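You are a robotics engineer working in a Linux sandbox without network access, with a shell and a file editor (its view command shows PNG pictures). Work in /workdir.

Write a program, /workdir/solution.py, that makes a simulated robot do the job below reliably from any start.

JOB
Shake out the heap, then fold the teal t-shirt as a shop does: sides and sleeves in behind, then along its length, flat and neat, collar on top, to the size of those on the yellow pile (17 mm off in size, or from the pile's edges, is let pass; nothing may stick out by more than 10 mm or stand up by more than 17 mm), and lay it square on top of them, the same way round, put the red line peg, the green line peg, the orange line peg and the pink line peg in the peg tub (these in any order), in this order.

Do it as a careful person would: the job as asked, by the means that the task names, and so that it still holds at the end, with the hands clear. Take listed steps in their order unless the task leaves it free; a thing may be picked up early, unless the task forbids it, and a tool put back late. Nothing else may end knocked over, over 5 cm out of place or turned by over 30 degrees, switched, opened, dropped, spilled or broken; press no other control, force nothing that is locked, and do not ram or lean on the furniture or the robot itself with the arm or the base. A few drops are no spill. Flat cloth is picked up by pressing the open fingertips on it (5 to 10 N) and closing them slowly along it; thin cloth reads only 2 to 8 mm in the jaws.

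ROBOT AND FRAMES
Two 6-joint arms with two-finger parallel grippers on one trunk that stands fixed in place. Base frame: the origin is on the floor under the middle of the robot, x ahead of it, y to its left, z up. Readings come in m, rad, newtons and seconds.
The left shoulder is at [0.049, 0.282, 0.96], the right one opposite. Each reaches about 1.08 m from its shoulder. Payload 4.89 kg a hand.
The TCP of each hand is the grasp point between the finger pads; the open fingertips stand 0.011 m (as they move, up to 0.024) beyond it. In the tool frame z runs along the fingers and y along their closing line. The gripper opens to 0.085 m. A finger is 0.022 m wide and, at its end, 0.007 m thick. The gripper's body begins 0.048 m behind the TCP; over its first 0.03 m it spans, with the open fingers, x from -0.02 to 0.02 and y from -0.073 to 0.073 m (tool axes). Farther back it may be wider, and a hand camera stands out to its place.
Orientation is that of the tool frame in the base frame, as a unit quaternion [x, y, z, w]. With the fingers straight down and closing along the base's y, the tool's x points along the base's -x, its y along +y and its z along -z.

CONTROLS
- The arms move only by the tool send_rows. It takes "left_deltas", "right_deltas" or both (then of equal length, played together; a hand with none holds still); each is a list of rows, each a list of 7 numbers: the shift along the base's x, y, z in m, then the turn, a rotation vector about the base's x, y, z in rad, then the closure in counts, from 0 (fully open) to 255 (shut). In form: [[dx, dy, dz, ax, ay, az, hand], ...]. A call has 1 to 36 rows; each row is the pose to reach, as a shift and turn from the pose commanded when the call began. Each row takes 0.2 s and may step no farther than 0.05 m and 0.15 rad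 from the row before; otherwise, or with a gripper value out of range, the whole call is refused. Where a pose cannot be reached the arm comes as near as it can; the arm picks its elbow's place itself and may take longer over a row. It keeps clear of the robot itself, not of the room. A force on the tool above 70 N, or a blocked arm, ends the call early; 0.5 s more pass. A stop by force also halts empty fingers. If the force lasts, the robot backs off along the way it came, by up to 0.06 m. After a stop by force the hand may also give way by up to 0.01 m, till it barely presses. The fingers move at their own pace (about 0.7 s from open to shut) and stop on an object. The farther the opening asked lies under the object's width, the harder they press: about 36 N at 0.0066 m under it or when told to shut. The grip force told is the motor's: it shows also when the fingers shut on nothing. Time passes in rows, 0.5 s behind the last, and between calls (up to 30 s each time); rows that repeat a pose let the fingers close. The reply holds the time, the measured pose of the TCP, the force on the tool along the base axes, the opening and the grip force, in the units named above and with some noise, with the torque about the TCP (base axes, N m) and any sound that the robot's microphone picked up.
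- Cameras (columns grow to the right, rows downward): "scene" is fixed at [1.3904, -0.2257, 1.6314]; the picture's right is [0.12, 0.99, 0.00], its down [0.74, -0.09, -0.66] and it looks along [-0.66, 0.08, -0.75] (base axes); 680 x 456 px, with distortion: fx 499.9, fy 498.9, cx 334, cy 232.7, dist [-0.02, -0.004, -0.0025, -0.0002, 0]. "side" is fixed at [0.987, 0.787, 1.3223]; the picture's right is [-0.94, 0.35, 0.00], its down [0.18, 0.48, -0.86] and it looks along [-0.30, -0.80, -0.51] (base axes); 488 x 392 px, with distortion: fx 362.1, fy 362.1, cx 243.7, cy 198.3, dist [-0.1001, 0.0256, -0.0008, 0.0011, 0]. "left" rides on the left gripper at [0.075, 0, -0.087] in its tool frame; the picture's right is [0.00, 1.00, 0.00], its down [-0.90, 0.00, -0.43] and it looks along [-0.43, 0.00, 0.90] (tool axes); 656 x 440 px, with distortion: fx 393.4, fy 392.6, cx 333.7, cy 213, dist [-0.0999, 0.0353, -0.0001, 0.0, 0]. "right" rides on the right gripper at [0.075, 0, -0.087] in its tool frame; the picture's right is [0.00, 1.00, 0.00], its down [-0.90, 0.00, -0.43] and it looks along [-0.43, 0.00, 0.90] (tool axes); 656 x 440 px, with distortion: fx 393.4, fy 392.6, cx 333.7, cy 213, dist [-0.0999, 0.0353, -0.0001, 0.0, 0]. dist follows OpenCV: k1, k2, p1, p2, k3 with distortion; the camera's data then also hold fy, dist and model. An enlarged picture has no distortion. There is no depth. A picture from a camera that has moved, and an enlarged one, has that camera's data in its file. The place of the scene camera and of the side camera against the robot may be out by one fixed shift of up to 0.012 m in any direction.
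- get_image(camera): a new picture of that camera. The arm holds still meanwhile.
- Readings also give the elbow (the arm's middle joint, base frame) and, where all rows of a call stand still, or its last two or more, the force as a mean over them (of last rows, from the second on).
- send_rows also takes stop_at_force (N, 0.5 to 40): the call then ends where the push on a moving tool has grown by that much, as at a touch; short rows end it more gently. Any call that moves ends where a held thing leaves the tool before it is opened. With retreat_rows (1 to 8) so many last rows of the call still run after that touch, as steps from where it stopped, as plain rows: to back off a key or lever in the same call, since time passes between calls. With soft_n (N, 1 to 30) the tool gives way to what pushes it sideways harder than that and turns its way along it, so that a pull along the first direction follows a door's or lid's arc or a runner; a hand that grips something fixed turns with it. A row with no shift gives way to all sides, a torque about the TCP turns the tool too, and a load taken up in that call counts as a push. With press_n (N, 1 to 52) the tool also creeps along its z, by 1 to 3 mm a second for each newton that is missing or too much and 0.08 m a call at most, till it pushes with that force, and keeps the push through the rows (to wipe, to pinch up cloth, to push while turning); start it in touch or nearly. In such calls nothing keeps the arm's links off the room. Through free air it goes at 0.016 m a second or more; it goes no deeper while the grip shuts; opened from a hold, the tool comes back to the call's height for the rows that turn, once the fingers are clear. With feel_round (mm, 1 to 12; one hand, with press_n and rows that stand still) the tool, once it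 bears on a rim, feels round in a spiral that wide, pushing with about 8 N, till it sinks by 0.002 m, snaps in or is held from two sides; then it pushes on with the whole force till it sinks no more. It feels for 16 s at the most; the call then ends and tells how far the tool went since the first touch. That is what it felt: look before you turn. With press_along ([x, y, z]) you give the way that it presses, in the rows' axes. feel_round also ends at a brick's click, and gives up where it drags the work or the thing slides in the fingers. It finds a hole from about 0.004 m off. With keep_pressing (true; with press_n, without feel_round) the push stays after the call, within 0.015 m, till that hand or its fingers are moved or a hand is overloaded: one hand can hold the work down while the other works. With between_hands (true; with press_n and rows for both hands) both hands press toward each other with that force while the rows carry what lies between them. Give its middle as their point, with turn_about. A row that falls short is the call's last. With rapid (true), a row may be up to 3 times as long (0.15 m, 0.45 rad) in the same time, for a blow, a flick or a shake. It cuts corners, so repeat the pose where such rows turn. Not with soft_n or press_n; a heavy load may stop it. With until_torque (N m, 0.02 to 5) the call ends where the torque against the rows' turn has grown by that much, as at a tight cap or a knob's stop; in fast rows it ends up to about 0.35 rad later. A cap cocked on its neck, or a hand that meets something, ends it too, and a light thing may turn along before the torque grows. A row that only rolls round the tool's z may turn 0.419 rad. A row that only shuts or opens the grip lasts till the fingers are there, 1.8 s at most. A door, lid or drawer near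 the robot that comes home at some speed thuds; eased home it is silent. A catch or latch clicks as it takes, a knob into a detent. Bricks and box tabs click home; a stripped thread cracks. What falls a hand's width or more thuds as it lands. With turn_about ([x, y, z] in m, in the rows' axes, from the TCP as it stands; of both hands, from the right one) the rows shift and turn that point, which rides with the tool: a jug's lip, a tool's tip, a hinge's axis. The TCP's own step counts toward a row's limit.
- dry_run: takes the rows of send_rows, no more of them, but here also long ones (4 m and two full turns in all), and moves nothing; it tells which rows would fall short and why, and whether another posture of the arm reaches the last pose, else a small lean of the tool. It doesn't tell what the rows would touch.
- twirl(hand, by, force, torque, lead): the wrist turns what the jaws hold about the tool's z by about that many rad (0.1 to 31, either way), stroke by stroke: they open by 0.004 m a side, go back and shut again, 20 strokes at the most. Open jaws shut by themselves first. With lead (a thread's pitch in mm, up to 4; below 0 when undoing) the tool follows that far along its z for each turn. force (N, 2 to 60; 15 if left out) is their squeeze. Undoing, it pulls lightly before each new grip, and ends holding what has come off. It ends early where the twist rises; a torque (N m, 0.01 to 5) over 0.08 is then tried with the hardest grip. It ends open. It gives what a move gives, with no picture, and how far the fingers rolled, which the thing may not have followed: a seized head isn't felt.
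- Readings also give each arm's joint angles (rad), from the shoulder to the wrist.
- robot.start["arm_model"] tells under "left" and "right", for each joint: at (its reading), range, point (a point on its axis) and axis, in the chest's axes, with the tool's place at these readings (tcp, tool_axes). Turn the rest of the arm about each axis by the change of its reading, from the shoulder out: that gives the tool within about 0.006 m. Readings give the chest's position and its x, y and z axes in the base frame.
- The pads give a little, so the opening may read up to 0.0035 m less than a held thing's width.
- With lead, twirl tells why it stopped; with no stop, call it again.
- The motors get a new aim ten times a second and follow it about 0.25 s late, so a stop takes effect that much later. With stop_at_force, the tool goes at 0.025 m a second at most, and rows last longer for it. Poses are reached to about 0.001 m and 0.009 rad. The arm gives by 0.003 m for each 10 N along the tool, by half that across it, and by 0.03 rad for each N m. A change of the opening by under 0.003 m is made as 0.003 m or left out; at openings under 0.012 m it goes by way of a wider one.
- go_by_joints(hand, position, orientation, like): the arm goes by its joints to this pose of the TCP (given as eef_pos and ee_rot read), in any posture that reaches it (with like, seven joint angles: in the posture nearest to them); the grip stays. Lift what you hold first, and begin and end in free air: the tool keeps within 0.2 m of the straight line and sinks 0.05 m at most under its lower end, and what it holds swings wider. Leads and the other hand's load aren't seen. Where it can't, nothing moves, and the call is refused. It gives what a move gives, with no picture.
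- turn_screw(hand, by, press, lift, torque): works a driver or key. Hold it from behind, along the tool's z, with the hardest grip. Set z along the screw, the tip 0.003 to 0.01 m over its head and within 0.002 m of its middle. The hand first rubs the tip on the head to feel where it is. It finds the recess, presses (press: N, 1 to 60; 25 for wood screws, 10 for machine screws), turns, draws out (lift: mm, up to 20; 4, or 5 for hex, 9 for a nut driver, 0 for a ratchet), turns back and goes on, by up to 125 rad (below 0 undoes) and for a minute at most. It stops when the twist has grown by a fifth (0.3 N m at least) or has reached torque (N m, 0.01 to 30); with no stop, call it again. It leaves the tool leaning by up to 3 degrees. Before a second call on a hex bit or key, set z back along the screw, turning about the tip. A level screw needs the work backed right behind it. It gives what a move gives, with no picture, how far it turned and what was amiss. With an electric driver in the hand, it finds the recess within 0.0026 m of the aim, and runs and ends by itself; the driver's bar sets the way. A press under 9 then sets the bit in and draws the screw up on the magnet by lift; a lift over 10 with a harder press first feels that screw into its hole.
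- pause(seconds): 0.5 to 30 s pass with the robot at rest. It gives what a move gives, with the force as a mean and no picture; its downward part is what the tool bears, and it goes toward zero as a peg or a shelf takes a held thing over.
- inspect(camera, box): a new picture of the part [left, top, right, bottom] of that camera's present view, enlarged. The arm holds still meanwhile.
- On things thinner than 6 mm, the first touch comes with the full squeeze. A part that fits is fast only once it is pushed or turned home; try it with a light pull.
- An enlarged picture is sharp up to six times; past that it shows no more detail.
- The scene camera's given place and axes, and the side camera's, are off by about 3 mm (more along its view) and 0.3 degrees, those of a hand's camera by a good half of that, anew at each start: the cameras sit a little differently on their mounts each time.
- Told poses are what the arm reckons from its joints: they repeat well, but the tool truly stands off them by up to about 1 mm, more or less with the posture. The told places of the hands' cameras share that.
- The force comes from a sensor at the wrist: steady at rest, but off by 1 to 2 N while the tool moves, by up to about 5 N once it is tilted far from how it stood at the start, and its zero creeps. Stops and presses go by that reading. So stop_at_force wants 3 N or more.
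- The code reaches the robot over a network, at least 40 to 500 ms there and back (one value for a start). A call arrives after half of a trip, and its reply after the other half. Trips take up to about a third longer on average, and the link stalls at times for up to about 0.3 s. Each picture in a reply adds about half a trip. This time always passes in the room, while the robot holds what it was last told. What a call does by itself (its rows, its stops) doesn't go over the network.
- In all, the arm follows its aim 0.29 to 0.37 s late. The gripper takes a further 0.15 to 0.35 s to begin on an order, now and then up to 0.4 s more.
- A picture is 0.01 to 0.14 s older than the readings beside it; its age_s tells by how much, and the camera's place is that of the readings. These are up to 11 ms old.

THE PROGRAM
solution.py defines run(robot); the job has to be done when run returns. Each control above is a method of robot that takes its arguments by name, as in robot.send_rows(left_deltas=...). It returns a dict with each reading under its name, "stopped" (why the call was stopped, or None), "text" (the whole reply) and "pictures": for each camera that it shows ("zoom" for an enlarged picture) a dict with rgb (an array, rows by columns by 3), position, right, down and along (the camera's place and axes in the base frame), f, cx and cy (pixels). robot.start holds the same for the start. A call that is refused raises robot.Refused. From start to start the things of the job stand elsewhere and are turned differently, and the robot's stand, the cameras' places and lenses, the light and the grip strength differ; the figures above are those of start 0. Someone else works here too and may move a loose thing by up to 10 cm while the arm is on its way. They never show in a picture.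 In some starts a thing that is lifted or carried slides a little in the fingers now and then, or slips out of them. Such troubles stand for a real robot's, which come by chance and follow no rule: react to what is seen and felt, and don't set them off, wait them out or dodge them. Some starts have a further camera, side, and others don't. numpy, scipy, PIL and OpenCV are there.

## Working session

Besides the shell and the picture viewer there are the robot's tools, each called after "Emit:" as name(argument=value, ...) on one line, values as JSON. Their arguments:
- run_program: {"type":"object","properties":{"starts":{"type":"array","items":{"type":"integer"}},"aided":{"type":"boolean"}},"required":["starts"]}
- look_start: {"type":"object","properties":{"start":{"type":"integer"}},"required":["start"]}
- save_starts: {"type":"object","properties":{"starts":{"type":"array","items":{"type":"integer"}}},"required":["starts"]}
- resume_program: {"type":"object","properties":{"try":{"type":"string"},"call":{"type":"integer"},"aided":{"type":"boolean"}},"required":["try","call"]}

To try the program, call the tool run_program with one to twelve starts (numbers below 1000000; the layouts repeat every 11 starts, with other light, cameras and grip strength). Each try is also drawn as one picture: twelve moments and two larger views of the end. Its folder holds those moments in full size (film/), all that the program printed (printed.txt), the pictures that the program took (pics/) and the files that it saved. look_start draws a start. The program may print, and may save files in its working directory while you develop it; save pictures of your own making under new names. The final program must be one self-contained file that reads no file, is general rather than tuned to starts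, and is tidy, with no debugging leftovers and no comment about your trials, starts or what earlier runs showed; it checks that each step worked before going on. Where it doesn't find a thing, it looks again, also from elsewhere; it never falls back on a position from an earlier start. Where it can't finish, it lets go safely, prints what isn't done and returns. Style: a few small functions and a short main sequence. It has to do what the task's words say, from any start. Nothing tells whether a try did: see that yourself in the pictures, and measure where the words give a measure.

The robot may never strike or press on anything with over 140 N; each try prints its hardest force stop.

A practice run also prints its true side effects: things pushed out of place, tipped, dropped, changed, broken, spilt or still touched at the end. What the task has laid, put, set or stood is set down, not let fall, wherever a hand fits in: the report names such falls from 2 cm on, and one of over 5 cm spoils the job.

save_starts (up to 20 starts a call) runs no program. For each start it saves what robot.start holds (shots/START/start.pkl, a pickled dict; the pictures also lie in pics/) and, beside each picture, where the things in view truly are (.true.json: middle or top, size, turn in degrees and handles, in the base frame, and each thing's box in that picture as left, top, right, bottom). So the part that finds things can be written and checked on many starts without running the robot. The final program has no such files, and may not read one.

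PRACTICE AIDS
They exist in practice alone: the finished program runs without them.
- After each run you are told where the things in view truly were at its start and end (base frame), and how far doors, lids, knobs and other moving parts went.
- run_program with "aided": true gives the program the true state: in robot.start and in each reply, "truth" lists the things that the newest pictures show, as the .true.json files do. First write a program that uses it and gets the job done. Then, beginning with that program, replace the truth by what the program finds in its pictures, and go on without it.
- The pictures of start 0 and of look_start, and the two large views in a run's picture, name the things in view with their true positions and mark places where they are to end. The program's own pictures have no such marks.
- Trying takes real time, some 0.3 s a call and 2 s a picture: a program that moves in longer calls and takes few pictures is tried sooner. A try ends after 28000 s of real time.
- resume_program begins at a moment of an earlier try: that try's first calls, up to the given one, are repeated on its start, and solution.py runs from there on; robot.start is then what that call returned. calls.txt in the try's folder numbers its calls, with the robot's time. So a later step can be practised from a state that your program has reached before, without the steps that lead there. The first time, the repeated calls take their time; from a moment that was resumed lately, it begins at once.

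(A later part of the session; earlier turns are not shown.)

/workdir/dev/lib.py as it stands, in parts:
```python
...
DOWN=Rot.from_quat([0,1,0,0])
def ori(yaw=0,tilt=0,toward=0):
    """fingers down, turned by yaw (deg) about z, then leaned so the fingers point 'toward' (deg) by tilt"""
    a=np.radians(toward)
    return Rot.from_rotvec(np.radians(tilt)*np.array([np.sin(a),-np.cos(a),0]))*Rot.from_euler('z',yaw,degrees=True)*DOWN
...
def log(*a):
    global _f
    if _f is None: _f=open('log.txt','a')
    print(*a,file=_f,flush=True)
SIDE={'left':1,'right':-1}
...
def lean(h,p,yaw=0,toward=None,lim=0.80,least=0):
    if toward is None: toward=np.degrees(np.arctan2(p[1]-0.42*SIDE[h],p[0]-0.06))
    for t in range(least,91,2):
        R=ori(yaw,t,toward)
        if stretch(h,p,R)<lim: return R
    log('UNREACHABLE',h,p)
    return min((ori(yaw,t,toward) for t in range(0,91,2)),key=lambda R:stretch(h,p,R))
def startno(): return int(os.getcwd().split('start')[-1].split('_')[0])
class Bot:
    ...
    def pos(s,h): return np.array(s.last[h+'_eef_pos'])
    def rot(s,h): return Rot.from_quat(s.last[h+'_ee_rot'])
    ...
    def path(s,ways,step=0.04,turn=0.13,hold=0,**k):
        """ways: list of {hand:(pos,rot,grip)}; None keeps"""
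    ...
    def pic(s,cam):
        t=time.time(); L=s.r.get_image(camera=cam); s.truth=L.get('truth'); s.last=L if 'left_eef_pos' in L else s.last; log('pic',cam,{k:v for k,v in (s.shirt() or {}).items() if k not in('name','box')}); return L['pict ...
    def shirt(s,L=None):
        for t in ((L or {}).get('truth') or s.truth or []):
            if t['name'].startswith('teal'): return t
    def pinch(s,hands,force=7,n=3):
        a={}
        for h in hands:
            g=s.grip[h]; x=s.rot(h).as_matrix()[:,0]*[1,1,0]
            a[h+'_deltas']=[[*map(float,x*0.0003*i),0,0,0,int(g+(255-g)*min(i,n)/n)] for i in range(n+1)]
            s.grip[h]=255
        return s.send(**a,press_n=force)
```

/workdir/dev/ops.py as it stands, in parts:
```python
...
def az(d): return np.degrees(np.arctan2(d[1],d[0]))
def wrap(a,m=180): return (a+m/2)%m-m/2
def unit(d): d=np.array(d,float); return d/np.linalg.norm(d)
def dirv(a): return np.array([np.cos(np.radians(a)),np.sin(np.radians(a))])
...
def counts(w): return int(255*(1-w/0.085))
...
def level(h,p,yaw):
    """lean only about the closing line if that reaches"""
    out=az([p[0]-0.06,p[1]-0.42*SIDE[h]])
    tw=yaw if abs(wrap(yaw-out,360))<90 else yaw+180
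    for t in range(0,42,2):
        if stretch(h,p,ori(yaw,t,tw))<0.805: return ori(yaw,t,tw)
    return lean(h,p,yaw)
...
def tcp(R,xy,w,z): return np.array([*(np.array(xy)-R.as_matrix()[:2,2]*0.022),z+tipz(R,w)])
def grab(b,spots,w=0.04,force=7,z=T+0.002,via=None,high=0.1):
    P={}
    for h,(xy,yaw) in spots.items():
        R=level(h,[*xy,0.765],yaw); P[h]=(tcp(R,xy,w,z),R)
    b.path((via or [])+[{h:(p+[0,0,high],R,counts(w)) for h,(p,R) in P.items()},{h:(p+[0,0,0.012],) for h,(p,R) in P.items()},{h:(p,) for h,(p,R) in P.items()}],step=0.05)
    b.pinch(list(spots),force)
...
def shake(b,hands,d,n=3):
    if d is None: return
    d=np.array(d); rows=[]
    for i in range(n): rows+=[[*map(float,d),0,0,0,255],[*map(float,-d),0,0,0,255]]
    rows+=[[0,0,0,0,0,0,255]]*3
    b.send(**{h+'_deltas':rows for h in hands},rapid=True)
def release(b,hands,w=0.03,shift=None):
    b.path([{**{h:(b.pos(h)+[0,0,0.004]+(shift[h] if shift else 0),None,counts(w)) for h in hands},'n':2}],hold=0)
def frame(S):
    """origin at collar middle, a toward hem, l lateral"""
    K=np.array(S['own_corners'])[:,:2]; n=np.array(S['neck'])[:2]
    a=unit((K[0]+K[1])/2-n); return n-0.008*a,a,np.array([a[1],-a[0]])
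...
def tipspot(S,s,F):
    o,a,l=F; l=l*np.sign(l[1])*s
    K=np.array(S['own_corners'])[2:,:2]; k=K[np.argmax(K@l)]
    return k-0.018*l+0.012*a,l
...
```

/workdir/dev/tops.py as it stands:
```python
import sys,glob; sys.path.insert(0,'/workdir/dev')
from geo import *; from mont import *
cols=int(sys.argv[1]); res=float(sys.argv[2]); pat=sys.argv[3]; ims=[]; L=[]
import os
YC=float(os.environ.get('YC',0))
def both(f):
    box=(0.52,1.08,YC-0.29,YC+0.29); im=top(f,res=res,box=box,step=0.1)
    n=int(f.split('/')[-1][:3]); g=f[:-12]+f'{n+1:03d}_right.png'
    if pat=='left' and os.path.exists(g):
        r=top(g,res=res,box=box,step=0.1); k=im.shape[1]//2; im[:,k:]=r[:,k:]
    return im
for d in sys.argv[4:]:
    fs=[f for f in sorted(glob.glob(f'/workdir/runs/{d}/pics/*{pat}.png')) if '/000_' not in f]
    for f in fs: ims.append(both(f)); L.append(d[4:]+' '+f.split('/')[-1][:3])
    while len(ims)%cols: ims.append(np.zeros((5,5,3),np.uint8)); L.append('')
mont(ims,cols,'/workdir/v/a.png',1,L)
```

```bash
cd /workdir
cat > dev/ops2.py <<'E'
from ops import *
def dry(b,poses):
    a={h+'_deltas':[[*map(float,p-b.pos(h)),*map(float,(r*b.rot(h).inv()).as_rotvec()),int(g)] for p,r,g in ps] for h,ps in poses.items()}
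    r=b.r.dry_run(**a); log('DRY',{k:v for k,v in r.items() if k!='pictures'}); return r
def home(b,yc):
    """hands up and apart, the nearer one first"""
    near=min(SIDE,key=lambda h:b.pos(h)[0]); 
    def up(h): p=b.pos(h); return [p[0]-0.02*(p[0]>0.8),p[1],max(p[2],0.85)]
    def out(h): p=b.pos(h); return [min(p[0],0.8),yc+SIDE[h]*max(0.16,SIDE[h]*(p[1]-yc)),max(p[2],0.92)]
    b.path([{h:(up(h),) for h in SIDE},{h:(out(h),None,0) for h in SIDE},{'left':([0.63,yc+0.125,1.22],ori(),0),'right':([0.63,yc-0.125,1.22],ori(),0)}],step=0.05,turn=0.149)
    b.pic('left'); b.pic('right'); return b.shirt()
def diagonal2(b,yc):
    S=b.shirt(); c=np.array(S['centre']); K=np.array(S['own_corners'])
    k=K[3]; d=unit((c-k)[:2]); p=k[:2]+d*0.005
    R=lean('right',[*p,0.77],az(d)-90)
    b.path([{'right':([*p,0.92],R,counts(0.042)),'left':([0.5,0.5,1.05],ori())},{'right':([*p,0.78],)},{'right':([*p,0.767],)}],step=0.05)
    b.pinch(['right'])
    def at(x,y,z,**k): return {'right':([x,y,z],lean('right',[x,y,z],0,lim=0.79)),**k}
    b.path([{'right':([p[0]-0.05,p[1],1.0],)},at(0.8,yc-0.25,1.25),at(0.84,yc-0.14,1.25)],step=0.05)
    shake(b,['right'],[0,0,0.04],2)
    b.path([at(0.83,yc-0.12,1.2),at(0.78,yc-0.05,1.1),at(0.66,yc+0.14,0.85),at(0.63,yc+0.17,0.778)],step=0.05)
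    release(b,['right'],0.04)
    S=home(b,yc); K=np.array(S['own_corners'])[:,:2]; c=np.array(S['centre'])[:2]
    grab(b,{h:(k+0.006*unit(c-k),wrap(az(c-k)-90)) for h,k in(('left',K[3]),('right',K[1]))},0.042)
    def both(x,z,w,t=10,**k): return {'left':([x,yc+w/2,z],ori(0,t)),'right':([x,yc-w/2,z],ori(0,t)),**k}
    b.path([both(0.72,1.0,0.3),both(0.68,1.12,0.36,20)],step=0.05)
    for w in (0.38,0.40,0.42,0.44,0.46,0.48):
        L=b.path([both(0.68,1.12,w,20)],hold=0)
        if L['right_contact_force'][1]-L['left_contact_force'][1]>3.5: break
    b.path([both(0.56,1.08,w,10),both(0.58,0.95,w,0),both(0.7,0.85,w,0),both(0.88,0.8,w,10),both(0.90,0.772,w,10)],step=0.05)
    release(b,SIDE)
    return home(b,yc)
def pair2(x,y,z,w,tw=0,least=0):
    o={}
    for h,s in SIDE.items():
        p=[x,y+s*w/2,z]; o[h]=(p,lean(h,p,-s*(90+tw),toward=0.5*az([x-0.06,p[1]-0.42*s]),lim=0.80,least=least))
    return o
def shoulders2(b,yc,first,lat=0.11,sh=None,tw=0,step=0.05,x0=0.99,endtilt=0,w=0.04):
    S=b.shirt(); K=np.array(S['own_corners'])[:,:2]; n=np.array(S['neck'])[:2]
    if first:
        a=dirv(az(K[2]-n)+np.degrees(np.arctan2(0.245,0.103))); o=n-0.008*a
    else: o,a,_=frame(S)
    l=np.array([-a[1],a[0]])
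    al=0.008+(lat-0.046)*0.55
    pl,pr=o+a*al+l*lat,o+a*al-l*lat
    grab(b,{'left':(pl,az(a)-90),'right':(pr,az(a)+90)},w)
    W=2*lat+0.004; m=(pl+pr)/2+a*0.1
    b.path([{h:([*(m+l*s*W/2),1.0],lean(h,[*(m+l*s*W/2),1.0],az(a)-90*s,lim=0.79)) for h,s in SIDE.items()},pair2(0.78,yc,1.22,W)],step=0.05)
    shake(b,SIDE,sh)
    b.path([pair2(x0,yc,1.18,W,tw),{**pair2(x0,yc,1.17,W,tw),'n':3}],step=0.04)
    b.pic('scene')
    b.path([pair2(x0-0.04,yc,1.11,W,tw),pair2(0.74,yc,0.90,W,tw,endtilt),pair2(0.63,yc,0.805,W,tw,endtilt),pair2(0.595,yc,0.774,W,0,endtilt)],step=step,turn=0.149*step/0.05,**({'rapid':True} if step>0.05 else {}))
    release(b,SIDE,shift={h:np.array([-0.005,0,0.004]) for h in SIDE})
    return home(b,yc)
def fold2(b,spots,line,n,w=0.035,rise=0.7,short=0.0,z=T+0.002,drop=0.012,roll=0):
    """spots {hand:(xy,yaw,tilt,toward)}"""
    def R0(h,p):
        xy,yaw,t,tw=spots[h]
        return level(h,p,yaw) if not t else lean(h,p,yaw,tw,least=t)
    P={h:(lambda R:(tcp(R,s[0],w,z),R))(R0(h,[*s[0],0.765])) for h,s in spots.items()}
    b.path([{h:(p+[0,0,0.06],R,counts(w)) for h,(p,R) in P.items()},{h:(p+[0,0,0.012],) for h,(p,R) in P.items()},{h:(p,) for h,(p,R) in P.items()}],step=0.05)
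    b.pinch(list(spots))
    ways=[]; N=8
    for i in range(1,N+1):
        t=np.pi*i/N; d={}
        for h,(xy,*_) in spots.items():
            r=(line-xy)@n; q=xy+n*((r-short/2)*(1-np.cos(t))); zz=T+0.002+rise*r*np.sin(t)+drop*i/N
            R=R0(h,[*q,zz+0.02]); d[h]=(tcp(R,q,0.004,zz),R)
        ways.append(d)
    dry(b,{h:[(*d[h],255) for d in ways] for h in spots})
    b.path(ways,step=0.04)
    release(b,list(spots),w=0.022,shift={h:np.array([*(n*0.008),0.002]) for h in spots})
    b.path([{h:(b.pos(h)+[*(n*0.02),0.04],) for h in spots}])
def side2(b,yc,s,mode,**k):
    S=b.shirt(); o,a,l=F=b.F; p,l=tipspot(S,s,F)
    K=np.array(S['own_corners'])[:2,:2]; c=K[np.argmax(K@l)]; c=c-a*0.018-l*0.012
    outer,inner=('left','right') if s>0 else ('right','left')
    yaw=wrap(az(l)-90); line=o+l*0.09
    away={inner:([0.55,yc-s*0.3,1.1],ori(),0)}
    if mode=='A': fold2(b,{outer:(p,yaw,15,0),inner:(c,yaw,0,0)},line,-l,**k)
    if mode=='B': fold2(b,{inner:(p,-s*90+180*(s*0),35,s*80),outer:(c,yaw,0,0)},line,-l,**k) if 0 else fold2(b,{inner:(p,s*90,35,s*90),outer:(c,yaw,0,0)},line,-l,**k)
    if mode in'SH':
        b.path([away],step=0.05)
        for q in ((p,c) if mode=='S' else (c,p)):
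            fold2(b,{outer:(q,yaw,0,0)},line,-l,**k)
            b.path([{outer:(b.pos(outer)+[0,0,0.04],)}]); b.pic('scene')
    return home(b,yc)
E
cat > solution.py <<'E'
import sys,os
sys.path.insert(0,'/workdir/dev')
from ops2 import *
def run(robot):
    v=startno()//11-8
    b=Bot(robot); b.truth=robot.start['truth']; yc=0.0
    V=[0,0,0.06]
    opts=[dict(),dict(tw=30),dict(tw=-30),dict(step=0.12),dict(lat=0.125),dict(endtilt=40),dict(lat=0.095),dict(step=0.025)]
    diagonal2(b,yc)
    for i in range(4):
        k=opts[(v+3*i)%8]; log('OPT',i,k)
        S=shoulders2(b,yc,i==0,sh=V,**k)
        if i>=1 and S['lies_open']>0.93: break
    b.F=frame(b.shirt())
    m='ABSH'[v%4]
    side2(b,yc,1,m); side2(b,yc,-1,m)
E
python3 -c "
import sys; sys.path.insert(0,'dev'); import ops2
print([6+11*(8+v) for v in range(12)])"
```

```text
[94, 105, 116, 127, 138, 149, 160, 171, 182, 193, 204, 215]
```

Emit:
run_program(starts=[94,105,116,127,138,149,160,171], aided=true)

```text
start 94: the program ran to its end; ended at 212 s after 80 calls; force stops 0; side effects: none; picture: runs/007_start94/film.png
truly, at the start (base frame, m): teal t-shirt middle [0.965, -0.367, 0.772], its own corners (two of the hem, then the upper outer ends) [[0.995, -0.441, 0.741], [0.964, -0.375, 0.741], [1.043, -0.289, 0.741], [0.91, -0.444, 0.741]], the middle of its top edge [0.96, -0.281, 0.745], 20% lying open; red line peg middle [0.857, 0.489, 0.748], turned 74.0 degrees; tub top [0.905, 0.35, 0.752], turned -90.0 degrees; green line peg middle [0.807, 0.325, 0.756], turned 175.0 degrees; orange line peg middle [0.743, 0.479, 0.748], turned 9.0 degrees; pink line peg middle [0.707, 0.3, 0.756], turned 1.0 degrees; folded yellow t-shirt middle [0.706, -0.416, 0.771], turned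 -82.0 degrees
truly, at the end (base frame, m): teal t-shirt middle [0.725, 0.053, 0.745], its own corners (two of the hem, then the upper outer ends) [[0.973, 0.146, 0.746], [0.918, -0.086, 0.748], [0.621, -0.086, 0.758], [0.653, 0.134, 0.75]], the middle of its top edge [0.534, 0.092, 0.733], 81% lying open; red line peg middle [0.857, 0.489, 0.748], turned 74.0 degrees; tub top [0.905, 0.35, 0.752], turned -90.0 degrees; green line peg middle [0.807, 0.325, 0.756], turned 175.0 degrees; orange line peg middle [0.743, 0.479, 0.748], turned 9.0 degrees; pink line peg middle [0.707, 0.3, 0.756], turned 1.0 degrees

start 105: the program ran to its end; ended at 208 s after 81 calls; force stops 0; side effects: none; picture: runs/007_start105/film.png
truly, at the start (base frame, m): teal t-shirt middle [0.965, -0.367, 0.772], its own corners (two of the hem, then the upper outer ends) [[0.995, -0.441, 0.741], [0.964, -0.375, 0.741], [1.043, -0.289, 0.741], [0.91, -0.444, 0.741]], the middle of its top edge [0.96, -0.281, 0.745], 20% lying open; red line peg middle [0.857, 0.489, 0.748], turned 74.0 degrees; tub top [0.905, 0.35, 0.752], turned -90.0 degrees; green line peg middle [0.807, 0.325, 0.756], turned 175.0 degrees; orange line peg middle [0.743, 0.479, 0.748], turned 9.0 degrees; pink line peg middle [0.707, 0.3, 0.756], turned 1.0 degrees; cream laundry board middle [0.83, 0.35, 0.744], turned -90.0 degrees; peg tub middle [0.905, 0.35, 0.77], turned -90.0 degrees; folded yellow t-shirt middle [0.706, -0.416, 0.771], turned -82.0 degrees
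truly, at the end (base frame, m): teal t-shirt middle [0.732, 0.042, 0.748], its own corners (two of the hem, then the upper outer ends) [[0.963, 0.058, 0.759], [0.911, -0.051, 0.751], [0.63, -0.046, 0.762], [0.648, 0.128, 0.76]], the middle of its top edge [0.545, 0.066, 0.742], 63% lying open; red line peg middle [0.857, 0.489, 0.748], turned 74.0 degrees; tub top [0.905, 0.35, 0.752], turned -90.0 degrees; green line peg middle [0.807, 0.325, 0.756], turned 175.0 degrees; orange line peg middle [0.743, 0.479, 0.748], turned 9.0 degrees; pink line peg middle [0.707, 0.3, 0.756], turned 1.0 degrees

start 116: the program ran to its end; ended at 275 s after 102 calls; force stops 0; side effects: none; picture: runs/007_start116/film.png
truly, at the start (base frame, m): teal t-shirt middle [0.965, -0.367, 0.772], its own corners (two of the hem, then the upper outer ends) [[0.995, -0.441, 0.741], [0.964, -0.375, 0.741], [1.043, -0.289, 0.741], [0.91, -0.444, 0.741]], the middle of its top edge [0.96, -0.281, 0.745], 20% lying open; red line peg middle [0.857, 0.489, 0.748], turned 74.0 degrees; tub top [0.905, 0.35, 0.752], turned -90.0 degrees; green line peg middle [0.807, 0.325, 0.756], turned 175.0 degrees; orange line peg middle [0.743, 0.479, 0.748], turned 9.0 degrees; pink line peg middle [0.707, 0.3, 0.756], turned 1.0 degrees; cream laundry board middle [0.83, 0.35, 0.744], turned -90.0 degrees
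truly, at the end (base frame, m): teal t-shirt middle [0.699, 0.036, 0.749], its own corners (two of the hem, then the upper outer ends) [[0.917, 0.108, 0.754], [0.904, -0.087, 0.754], [0.606, 0.003, 0.765], [0.619, 0.124, 0.747]], the middle of its top edge [0.636, 0.039, 0.742], 55% lying open; red line peg middle [0.857, 0.489, 0.748], turned 74.0 degrees; tub top [0.908, 0.348, 0.752], turned -89.0 degrees; green line peg middle [0.81, 0.321, 0.756], turned 176.0 degrees; orange line peg middle [0.743, 0.479, 0.748], turned 9.0 degrees; pink line peg middle [0.711, 0.293, 0.756], turned 3.0 degrees

start 127: the program ran to its end; ended at 266 s after 104 calls; force stops 0; side effects: none; picture: runs/007_start127/film.png
truly, at the start (base frame, m): teal t-shirt middle [0.965, -0.367, 0.772], its own corners (two of the hem, then the upper outer ends) [[0.995, -0.441, 0.741], [0.964, -0.375, 0.741], [1.043, -0.289, 0.741], [0.91, -0.444, 0.741]], the middle of its top edge [0.96, -0.281, 0.745], 20% lying open; red line peg middle [0.857, 0.489, 0.748], turned 74.0 degrees; tub top [0.905, 0.35, 0.752], turned -90.0 degrees; green line peg middle [0.807, 0.325, 0.756], turned 175.0 degrees; orange line peg middle [0.743, 0.479, 0.748], turned 9.0 degrees; pink line peg middle [0.707, 0.3, 0.756], turned 1.0 degrees; cream laundry board middle [0.83, 0.35, 0.744], turned -90.0 degrees; folded yellow t-shirt middle [0.706, -0.416, 0.771], turned -82.0 degrees; peg tub middle [0.905, 0.35, 0.77], turned -90.0 degrees; folded yellow t-shirt middle [0.713, -0.421, 0.75], turned -85.0 degrees
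truly, at the end (base frame, m): teal t-shirt middle [0.724, 0.071, 0.746], its own corners (two of the hem, then the upper outer ends) [[0.941, 0.07, 0.76], [0.888, -0.048, 0.753], [0.584, -0.1, 0.748], [0.656, 0.154, 0.751]], the middle of its top edge [0.539, 0.127, 0.739], 75% lying open; red line peg middle [0.857, 0.489, 0.748], turned 74.0 degrees; tub top [0.905, 0.35, 0.752], turned -90.0 degrees; green line peg middle [0.807, 0.325, 0.756], turned 175.0 degrees; orange line peg middle [0.743, 0.479, 0.748], turned 9.0 degrees; pink line peg middle [0.707, 0.3, 0.756], turned 1.0 degrees

start 138: the program ran to its end; ended at 219 s after 84 calls; force stops 0; side effects: none; picture: runs/007_start138/film.png
truly, at the start (base frame, m): teal t-shirt middle [0.965, -0.367, 0.772], its own corners (two of the hem, then the upper outer ends) [[0.995, -0.441, 0.741], [0.964, -0.375, 0.741], [1.043, -0.289, 0.741], [0.91, -0.444, 0.741]], the middle of its top edge [0.96, -0.281, 0.745], 20% lying open; red line peg middle [0.857, 0.489, 0.748], turned 74.0 degrees; tub top [0.905, 0.35, 0.752], turned -90.0 degrees; green line peg middle [0.807, 0.325, 0.756], turned 175.0 degrees; orange line peg middle [0.743, 0.479, 0.748], turned 9.0 degrees; pink line peg middle [0.707, 0.3, 0.756], turned 1.0 degrees; cream laundry board middle [0.83, 0.35, 0.744], turned -90.0 degrees; peg tub middle [0.905, 0.35, 0.77], turned -90.0 degrees
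truly, at the end (base frame, m): teal t-shirt middle [0.734, 0.015, 0.747], its own corners (two of the hem, then the upper outer ends) [[0.934, 0.175, 0.745], [0.961, -0.123, 0.742], [0.708, -0.139, 0.763], [0.663, 0.113, 0.745]], the middle of its top edge [0.603, -0.002, 0.742], 76% lying open; red line peg middle [0.857, 0.489, 0.748], turned 74.0 degrees; tub top [0.905, 0.35, 0.752], turned -90.0 degrees; green line peg middle [0.807, 0.325, 0.756], turned 175.0 degrees; orange line peg middle [0.743, 0.479, 0.748], turned 9.0 degrees; pink line peg middle [0.707, 0.3, 0.756], turned 1.0 degrees; cream laundry board middle [0.83, 0.35, 0.744], turned -90.0 degrees; peg tub middle [0.905, 0.35, 0.77], turned -90.0 degrees

start 149: the program ran to its end; ended at 211 s after 81 calls; force stops 0; side effects: none; picture: runs/007_start149/film.png
truly, at the start (base frame, m): teal t-shirt middle [0.965, -0.367, 0.772], its own corners (two of the hem, then the upper outer ends) [[0.995, -0.441, 0.741], [0.964, -0.375, 0.741], [1.043, -0.289, 0.741], [0.91, -0.444, 0.741]], the middle of its top edge [0.96, -0.281, 0.745], 20% lying open; red line peg middle [0.857, 0.489, 0.748], turned 74.0 degrees; tub top [0.905, 0.35, 0.752], turned -90.0 degrees; green line peg middle [0.807, 0.325, 0.756], turned 175.0 degrees; orange line peg middle [0.743, 0.479, 0.748], turned 9.0 degrees; pink line peg middle [0.707, 0.3, 0.756], turned 1.0 degrees; folded yellow t-shirt middle [0.706, -0.416, 0.771], turned -82.0 degrees; folded yellow t-shirt middle [0.713, -0.421, 0.75], turned -85.0 degrees; cream laundry board middle [0.83, 0.35, 0.744], turned -90.0 degrees
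truly, at the end (base frame, m): teal t-shirt middle [0.734, 0.042, 0.748], its own corners (two of the hem, then the upper outer ends) [[0.964, 0.037, 0.761], [0.92, -0.108, 0.743], [0.622, -0.077, 0.749], [0.657, 0.129, 0.759]], the middle of its top edge [0.552, 0.085, 0.742], 67% lying open; red line peg middle [0.857, 0.489, 0.748], turned 74.0 degrees; tub top [0.905, 0.35, 0.752], turned -90.0 degrees; green line peg middle [0.807, 0.325, 0.756], turned 175.0 degrees; orange line peg middle [0.743, 0.479, 0.748], turned 9.0 degrees; pink line peg middle [0.707, 0.3, 0.756], turned 1.0 degrees

start 160: the program ran to its end; ended at 256 s after 102 calls; force stops 0; side effects: none; picture: runs/007_start160/film.png
truly, at the start (base frame, m): teal t-shirt middle [0.965, -0.367, 0.772], its own corners (two of the hem, then the upper outer ends) [[0.995, -0.441, 0.741], [0.964, -0.375, 0.741], [1.043, -0.289, 0.741], [0.91, -0.444, 0.741]], the middle of its top edge [0.96, -0.281, 0.745], 20% lying open; red line peg middle [0.857, 0.489, 0.748], turned 74.0 degrees; tub top [0.905, 0.35, 0.752], turned -90.0 degrees; green line peg middle [0.807, 0.325, 0.756], turned 175.0 degrees; orange line peg middle [0.743, 0.479, 0.748], turned 9.0 degrees; pink line peg middle [0.707, 0.3, 0.756], turned 1.0 degrees; cream laundry board middle [0.83, 0.35, 0.744], turned -90.0 degrees; folded yellow t-shirt middle [0.706, -0.416, 0.771], turned -82.0 degrees; folded yellow t-shirt middle [0.713, -0.421, 0.75], turned -85.0 degrees; peg tub middle [0.905, 0.35, 0.77], turned -90.0 degrees
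truly, at the end (base frame, m): teal t-shirt middle [0.739, 0.044, 0.747], its own corners (two of the hem, then the upper outer ends) [[0.974, 0.059, 0.75], [0.918, -0.102, 0.75], [0.621, -0.069, 0.756], [0.682, 0.121, 0.748]], the middle of its top edge [0.551, 0.093, 0.742], 73% lying open; red line peg middle [0.857, 0.489, 0.748], turned 74.0 degrees; tub top [0.905, 0.35, 0.752], turned -90.0 degrees; green line peg middle [0.807, 0.325, 0.756], turned 175.0 degrees; orange line peg middle [0.743, 0.479, 0.748], turned 9.0 degrees; pink line peg middle [0.707, 0.3, 0.756], turned 1.0 degrees

start 171: the program ran to its end; ended at 240 s after 103 calls; force stops 0; side effects: none; picture: runs/007_start171/film.png
truly, at the start (base frame, m): teal t-shirt middle [0.965, -0.367, 0.772], its own corners (two of the hem, then the upper outer ends) [[0.995, -0.441, 0.741], [0.964, -0.375, 0.741], [1.043, -0.289, 0.741], [0.91, -0.444, 0.741]], the middle of its top edge [0.96, -0.281, 0.745], 20% lying open; red line peg middle [0.857, 0.489, 0.748], turned 74.0 degrees; tub top [0.905, 0.35, 0.752], turned -90.0 degrees; green line peg middle [0.807, 0.325, 0.756], turned 175.0 degrees; orange line peg middle [0.743, 0.479, 0.748], turned 9.0 degrees; pink line peg middle [0.707, 0.3, 0.756], turned 1.0 degrees; folded yellow t-shirt middle [0.706, -0.416, 0.771], turned -82.0 degrees; folded yellow t-shirt middle [0.713, -0.421, 0.75], turned -85.0 degrees
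truly, at the end (base frame, m): teal t-shirt middle [0.731, 0.064, 0.746], its own corners (two of the hem, then the upper outer ends) [[0.976, 0.131, 0.747], [0.902, -0.083, 0.76], [0.596, -0.101, 0.749], [0.66, 0.135, 0.753]], the middle of its top edge [0.541, 0.113, 0.741], 81% lying open; red line peg middle [0.857, 0.489, 0.748], turned 74.0 degrees; tub top [0.905, 0.35, 0.752], turned -90.0 degrees; green line peg middle [0.807, 0.325, 0.756], turned 175.0 degrees; orange line peg middle [0.743, 0.479, 0.748], turned 9.0 degrees; pink line peg middle [0.707, 0.3, 0.756], turned 1.0 degrees
```

```bash
cd /workdir; for d in runs/007_start*; do echo $d $(grep -E '^pic left' $d/log.txt | sed -E "s/.*'top_z': ([0-9.]+).*'lies_open': ([0-9.]+).*/\1\/\2/" | tr '\n' ' '); grep OPT $d/log.txt | tr '\n' ' '; echo; done; grep -h DRY runs/007_start94/log.txt runs/007_start105/log.txt | cut -c1-700;  python3 dev/tops.py 7 0.002 left 007_start94 007_start105 007_start116 007_start127; cp v/a.png v/b.png;  python3 dev/tops.py 7 0.002 left 007_start138 007_start149 007_start160 007_start171
```

```text
runs/007_start105 0.784/0.4 0.785/0.62 0.773/0.76 0.774/0.82 0.775/0.85 0.772/0.81 0.769/0.75 0.788/0.63
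OPT 0 {'tw': 30} OPT 1 {'lat': 0.125} OPT 2 {'step': 0.025} OPT 3 {'tw': -30} 
runs/007_start116 0.791/0.38 0.79/0.63 0.774/0.79 0.771/0.83 0.77/0.83 0.778/0.72 0.778/0.65 0.785/0.55
OPT 0 {'tw': -30} OPT 1 {'endtilt': 40} OPT 2 {} OPT 3 {'step': 0.12} 
runs/007_start127 0.79/0.38 0.784/0.62 0.767/0.81 0.767/0.79 0.766/0.86 0.765/0.88 0.767/0.77 0.768/0.75
OPT 0 {'step': 0.12} OPT 1 {'lat': 0.095} OPT 2 {'tw': 30} OPT 3 {'lat': 0.125} 
runs/007_start138 0.786/0.41 0.774/0.69 0.769/0.88 0.78/0.8 0.789/0.79 0.777/0.77 0.774/0.76 0.774/0.76
OPT 0 {'lat': 0.125} OPT 1 {'step': 0.025} OPT 2 {'tw': -30} OPT 3 {'endtilt': 40} 
runs/007_start149 0.788/0.38 0.786/0.64 0.77/0.83 0.768/0.86 0.768/0.86 0.783/0.83 0.774/0.71 0.785/0.67
OPT 0 {'endtilt': 40} OPT 1 {} OPT 2 {'step': 0.12} OPT 3 {'lat': 0.095} 
runs/007_start160 0.793/0.37 0.782/0.63 0.775/0.78 0.773/0.85 0.771/0.87 0.769/0.86 0.773/0.75 0.781/0.73
OPT 0 {'lat': 0.095} OPT 1 {'tw': 30} OPT 2 {'lat': 0.125} OPT 3 {'step': 0.025} 
runs/007_start171 0.789/0.41 0.784/0.65 0.768/0.85 0.771/0.85 0.771/0.82 0.768/0.83 0.765/0.79 0.77/0.81
OPT 0 {'step': 0.025} OPT 1 {'tw': -30} OPT 2 {'endtilt': 40} OPT 3 {} 
runs/007_start94 0.79/0.38 0.788/0.61 0.77/0.87 0.771/0.87 0.775/0.84 0.773/0.82 0.772/0.83 0.772/0.81
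OPT 0 {} OPT 1 {'step': 0.12} OPT 2 {'lat': 0.095} OPT 3 {'tw': 30} 
DRY {'stopped': None, 'text': 'every row is in reach', 'every row is in reach': '', 'truth': [{'name': 'teal t-shirt', 'centre': [0.736, -0.001, 0.746], 'corners': [[0.956, 0.157, 0.744], [0.561, 0.126, 0.761], [0.597, -0.152, 0.748], [0.962, -0.129, 0.746]], 'top_z': 0.773, 'own_corners': [[0.956, 0.146, 0.745], [0.961, -0.125, 0.757], [0.69, -0.182, 0.741], [0.649, 0.063, 0.748]], 'lies_open': 0.82, 'neck': [0.546, -0.004, 0.744]}, {'name': 'red line peg', 'centre': [0.857, 0.489, 0.748], 'size': [0.022, 0.06, 0.016], 'yaw': 74.0, 'tilt': 0, 'foot_top_z': [0.74, 0.756]}, {'name': 'tub', 'top': [0.905, 0.35, 0.752], 'size': [0.124, 0.104], 'yaw': -90.0}, {'name': 'green line peg', 'centre':
DRY {'stopped': None, 'text': 'every row is in reach', 'every row is in reach': '', 'truth': [{'name': 'teal t-shirt', 'centre': [0.726, 0.05, 0.745], 'corners': [[0.584, 0.215, 0.762], [0.554, -0.071, 0.748], [0.915, -0.103, 0.741], [0.976, 0.157, 0.745]], 'top_z': 0.765, 'own_corners': [[0.973, 0.146, 0.746], [0.913, -0.099, 0.752], [0.618, -0.115, 0.741], [0.653, 0.133, 0.75]], 'lies_open': 0.83, 'neck': [0.534, 0.091, 0.735]}, {'name': 'red line peg', 'centre': [0.857, 0.489, 0.748], 'size': [0.022, 0.06, 0.016], 'yaw': 74.0, 'tilt': 0, 'foot_top_z': [0.74, 0.756]}, {'name': 'tub', 'top': [0.905, 0.35, 0.752], 'size': [0.124, 0.104], 'yaw': -90.0}, {'name': 'green line peg', 'centre': [0
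DRY {'stopped': None, 'text': 'every row is in reach', 'every row is in reach': '', 'truth': [{'name': 'teal t-shirt', 'centre': [0.736, 0.007, 0.746], 'corners': [[0.959, 0.139, 0.741], [0.581, 0.135, 0.76], [0.579, -0.134, 0.749], [0.953, -0.14, 0.742]], 'top_z': 0.772, 'own_corners': [[0.958, 0.129, 0.745], [0.954, -0.128, 0.742], [0.65, -0.177, 0.749], [0.641, 0.081, 0.756]], 'lies_open': 0.79, 'neck': [0.555, 0.009, 0.742]}, {'name': 'red line peg', 'centre': [0.857, 0.489, 0.748], 'size': [0.022, 0.06, 0.016], 'yaw': 74.0, 'tilt': 0, 'foot_top_z': [0.74, 0.756]}, {'name': 'tub', 'top': [0.905, 0.35, 0.752], 'size': [0.124, 0.104], 'yaw': -90.0}, {'name': 'green line peg', 'centre': [0.
DRY {'stopped': None, 'text': 'every row is in reach', 'every row is in reach': '', 'truth': [{'name': 'teal t-shirt', 'centre': [0.733, 0.028, 0.746], 'corners': [[0.606, 0.197, 0.766], [0.565, -0.085, 0.745], [0.928, -0.114, 0.751], [0.959, 0.084, 0.742]], 'top_z': 0.771, 'own_corners': [[0.964, 0.058, 0.759], [0.913, -0.117, 0.742], [0.633, -0.165, 0.746], [0.648, 0.128, 0.76]], 'lies_open': 0.75, 'neck': [0.546, 0.064, 0.742]}, {'name': 'red line peg', 'centre': [0.857, 0.489, 0.748], 'size': [0.022, 0.06, 0.016], 'yaw': 74.0, 'tilt': 0, 'foot_top_z': [0.74, 0.756]}, {'name': 'tub', 'top': [0.905, 0.35, 0.752], 'size': [0.124, 0.104], 'yaw': -90.0}, {'name': 'green line peg', 'centre': [
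```

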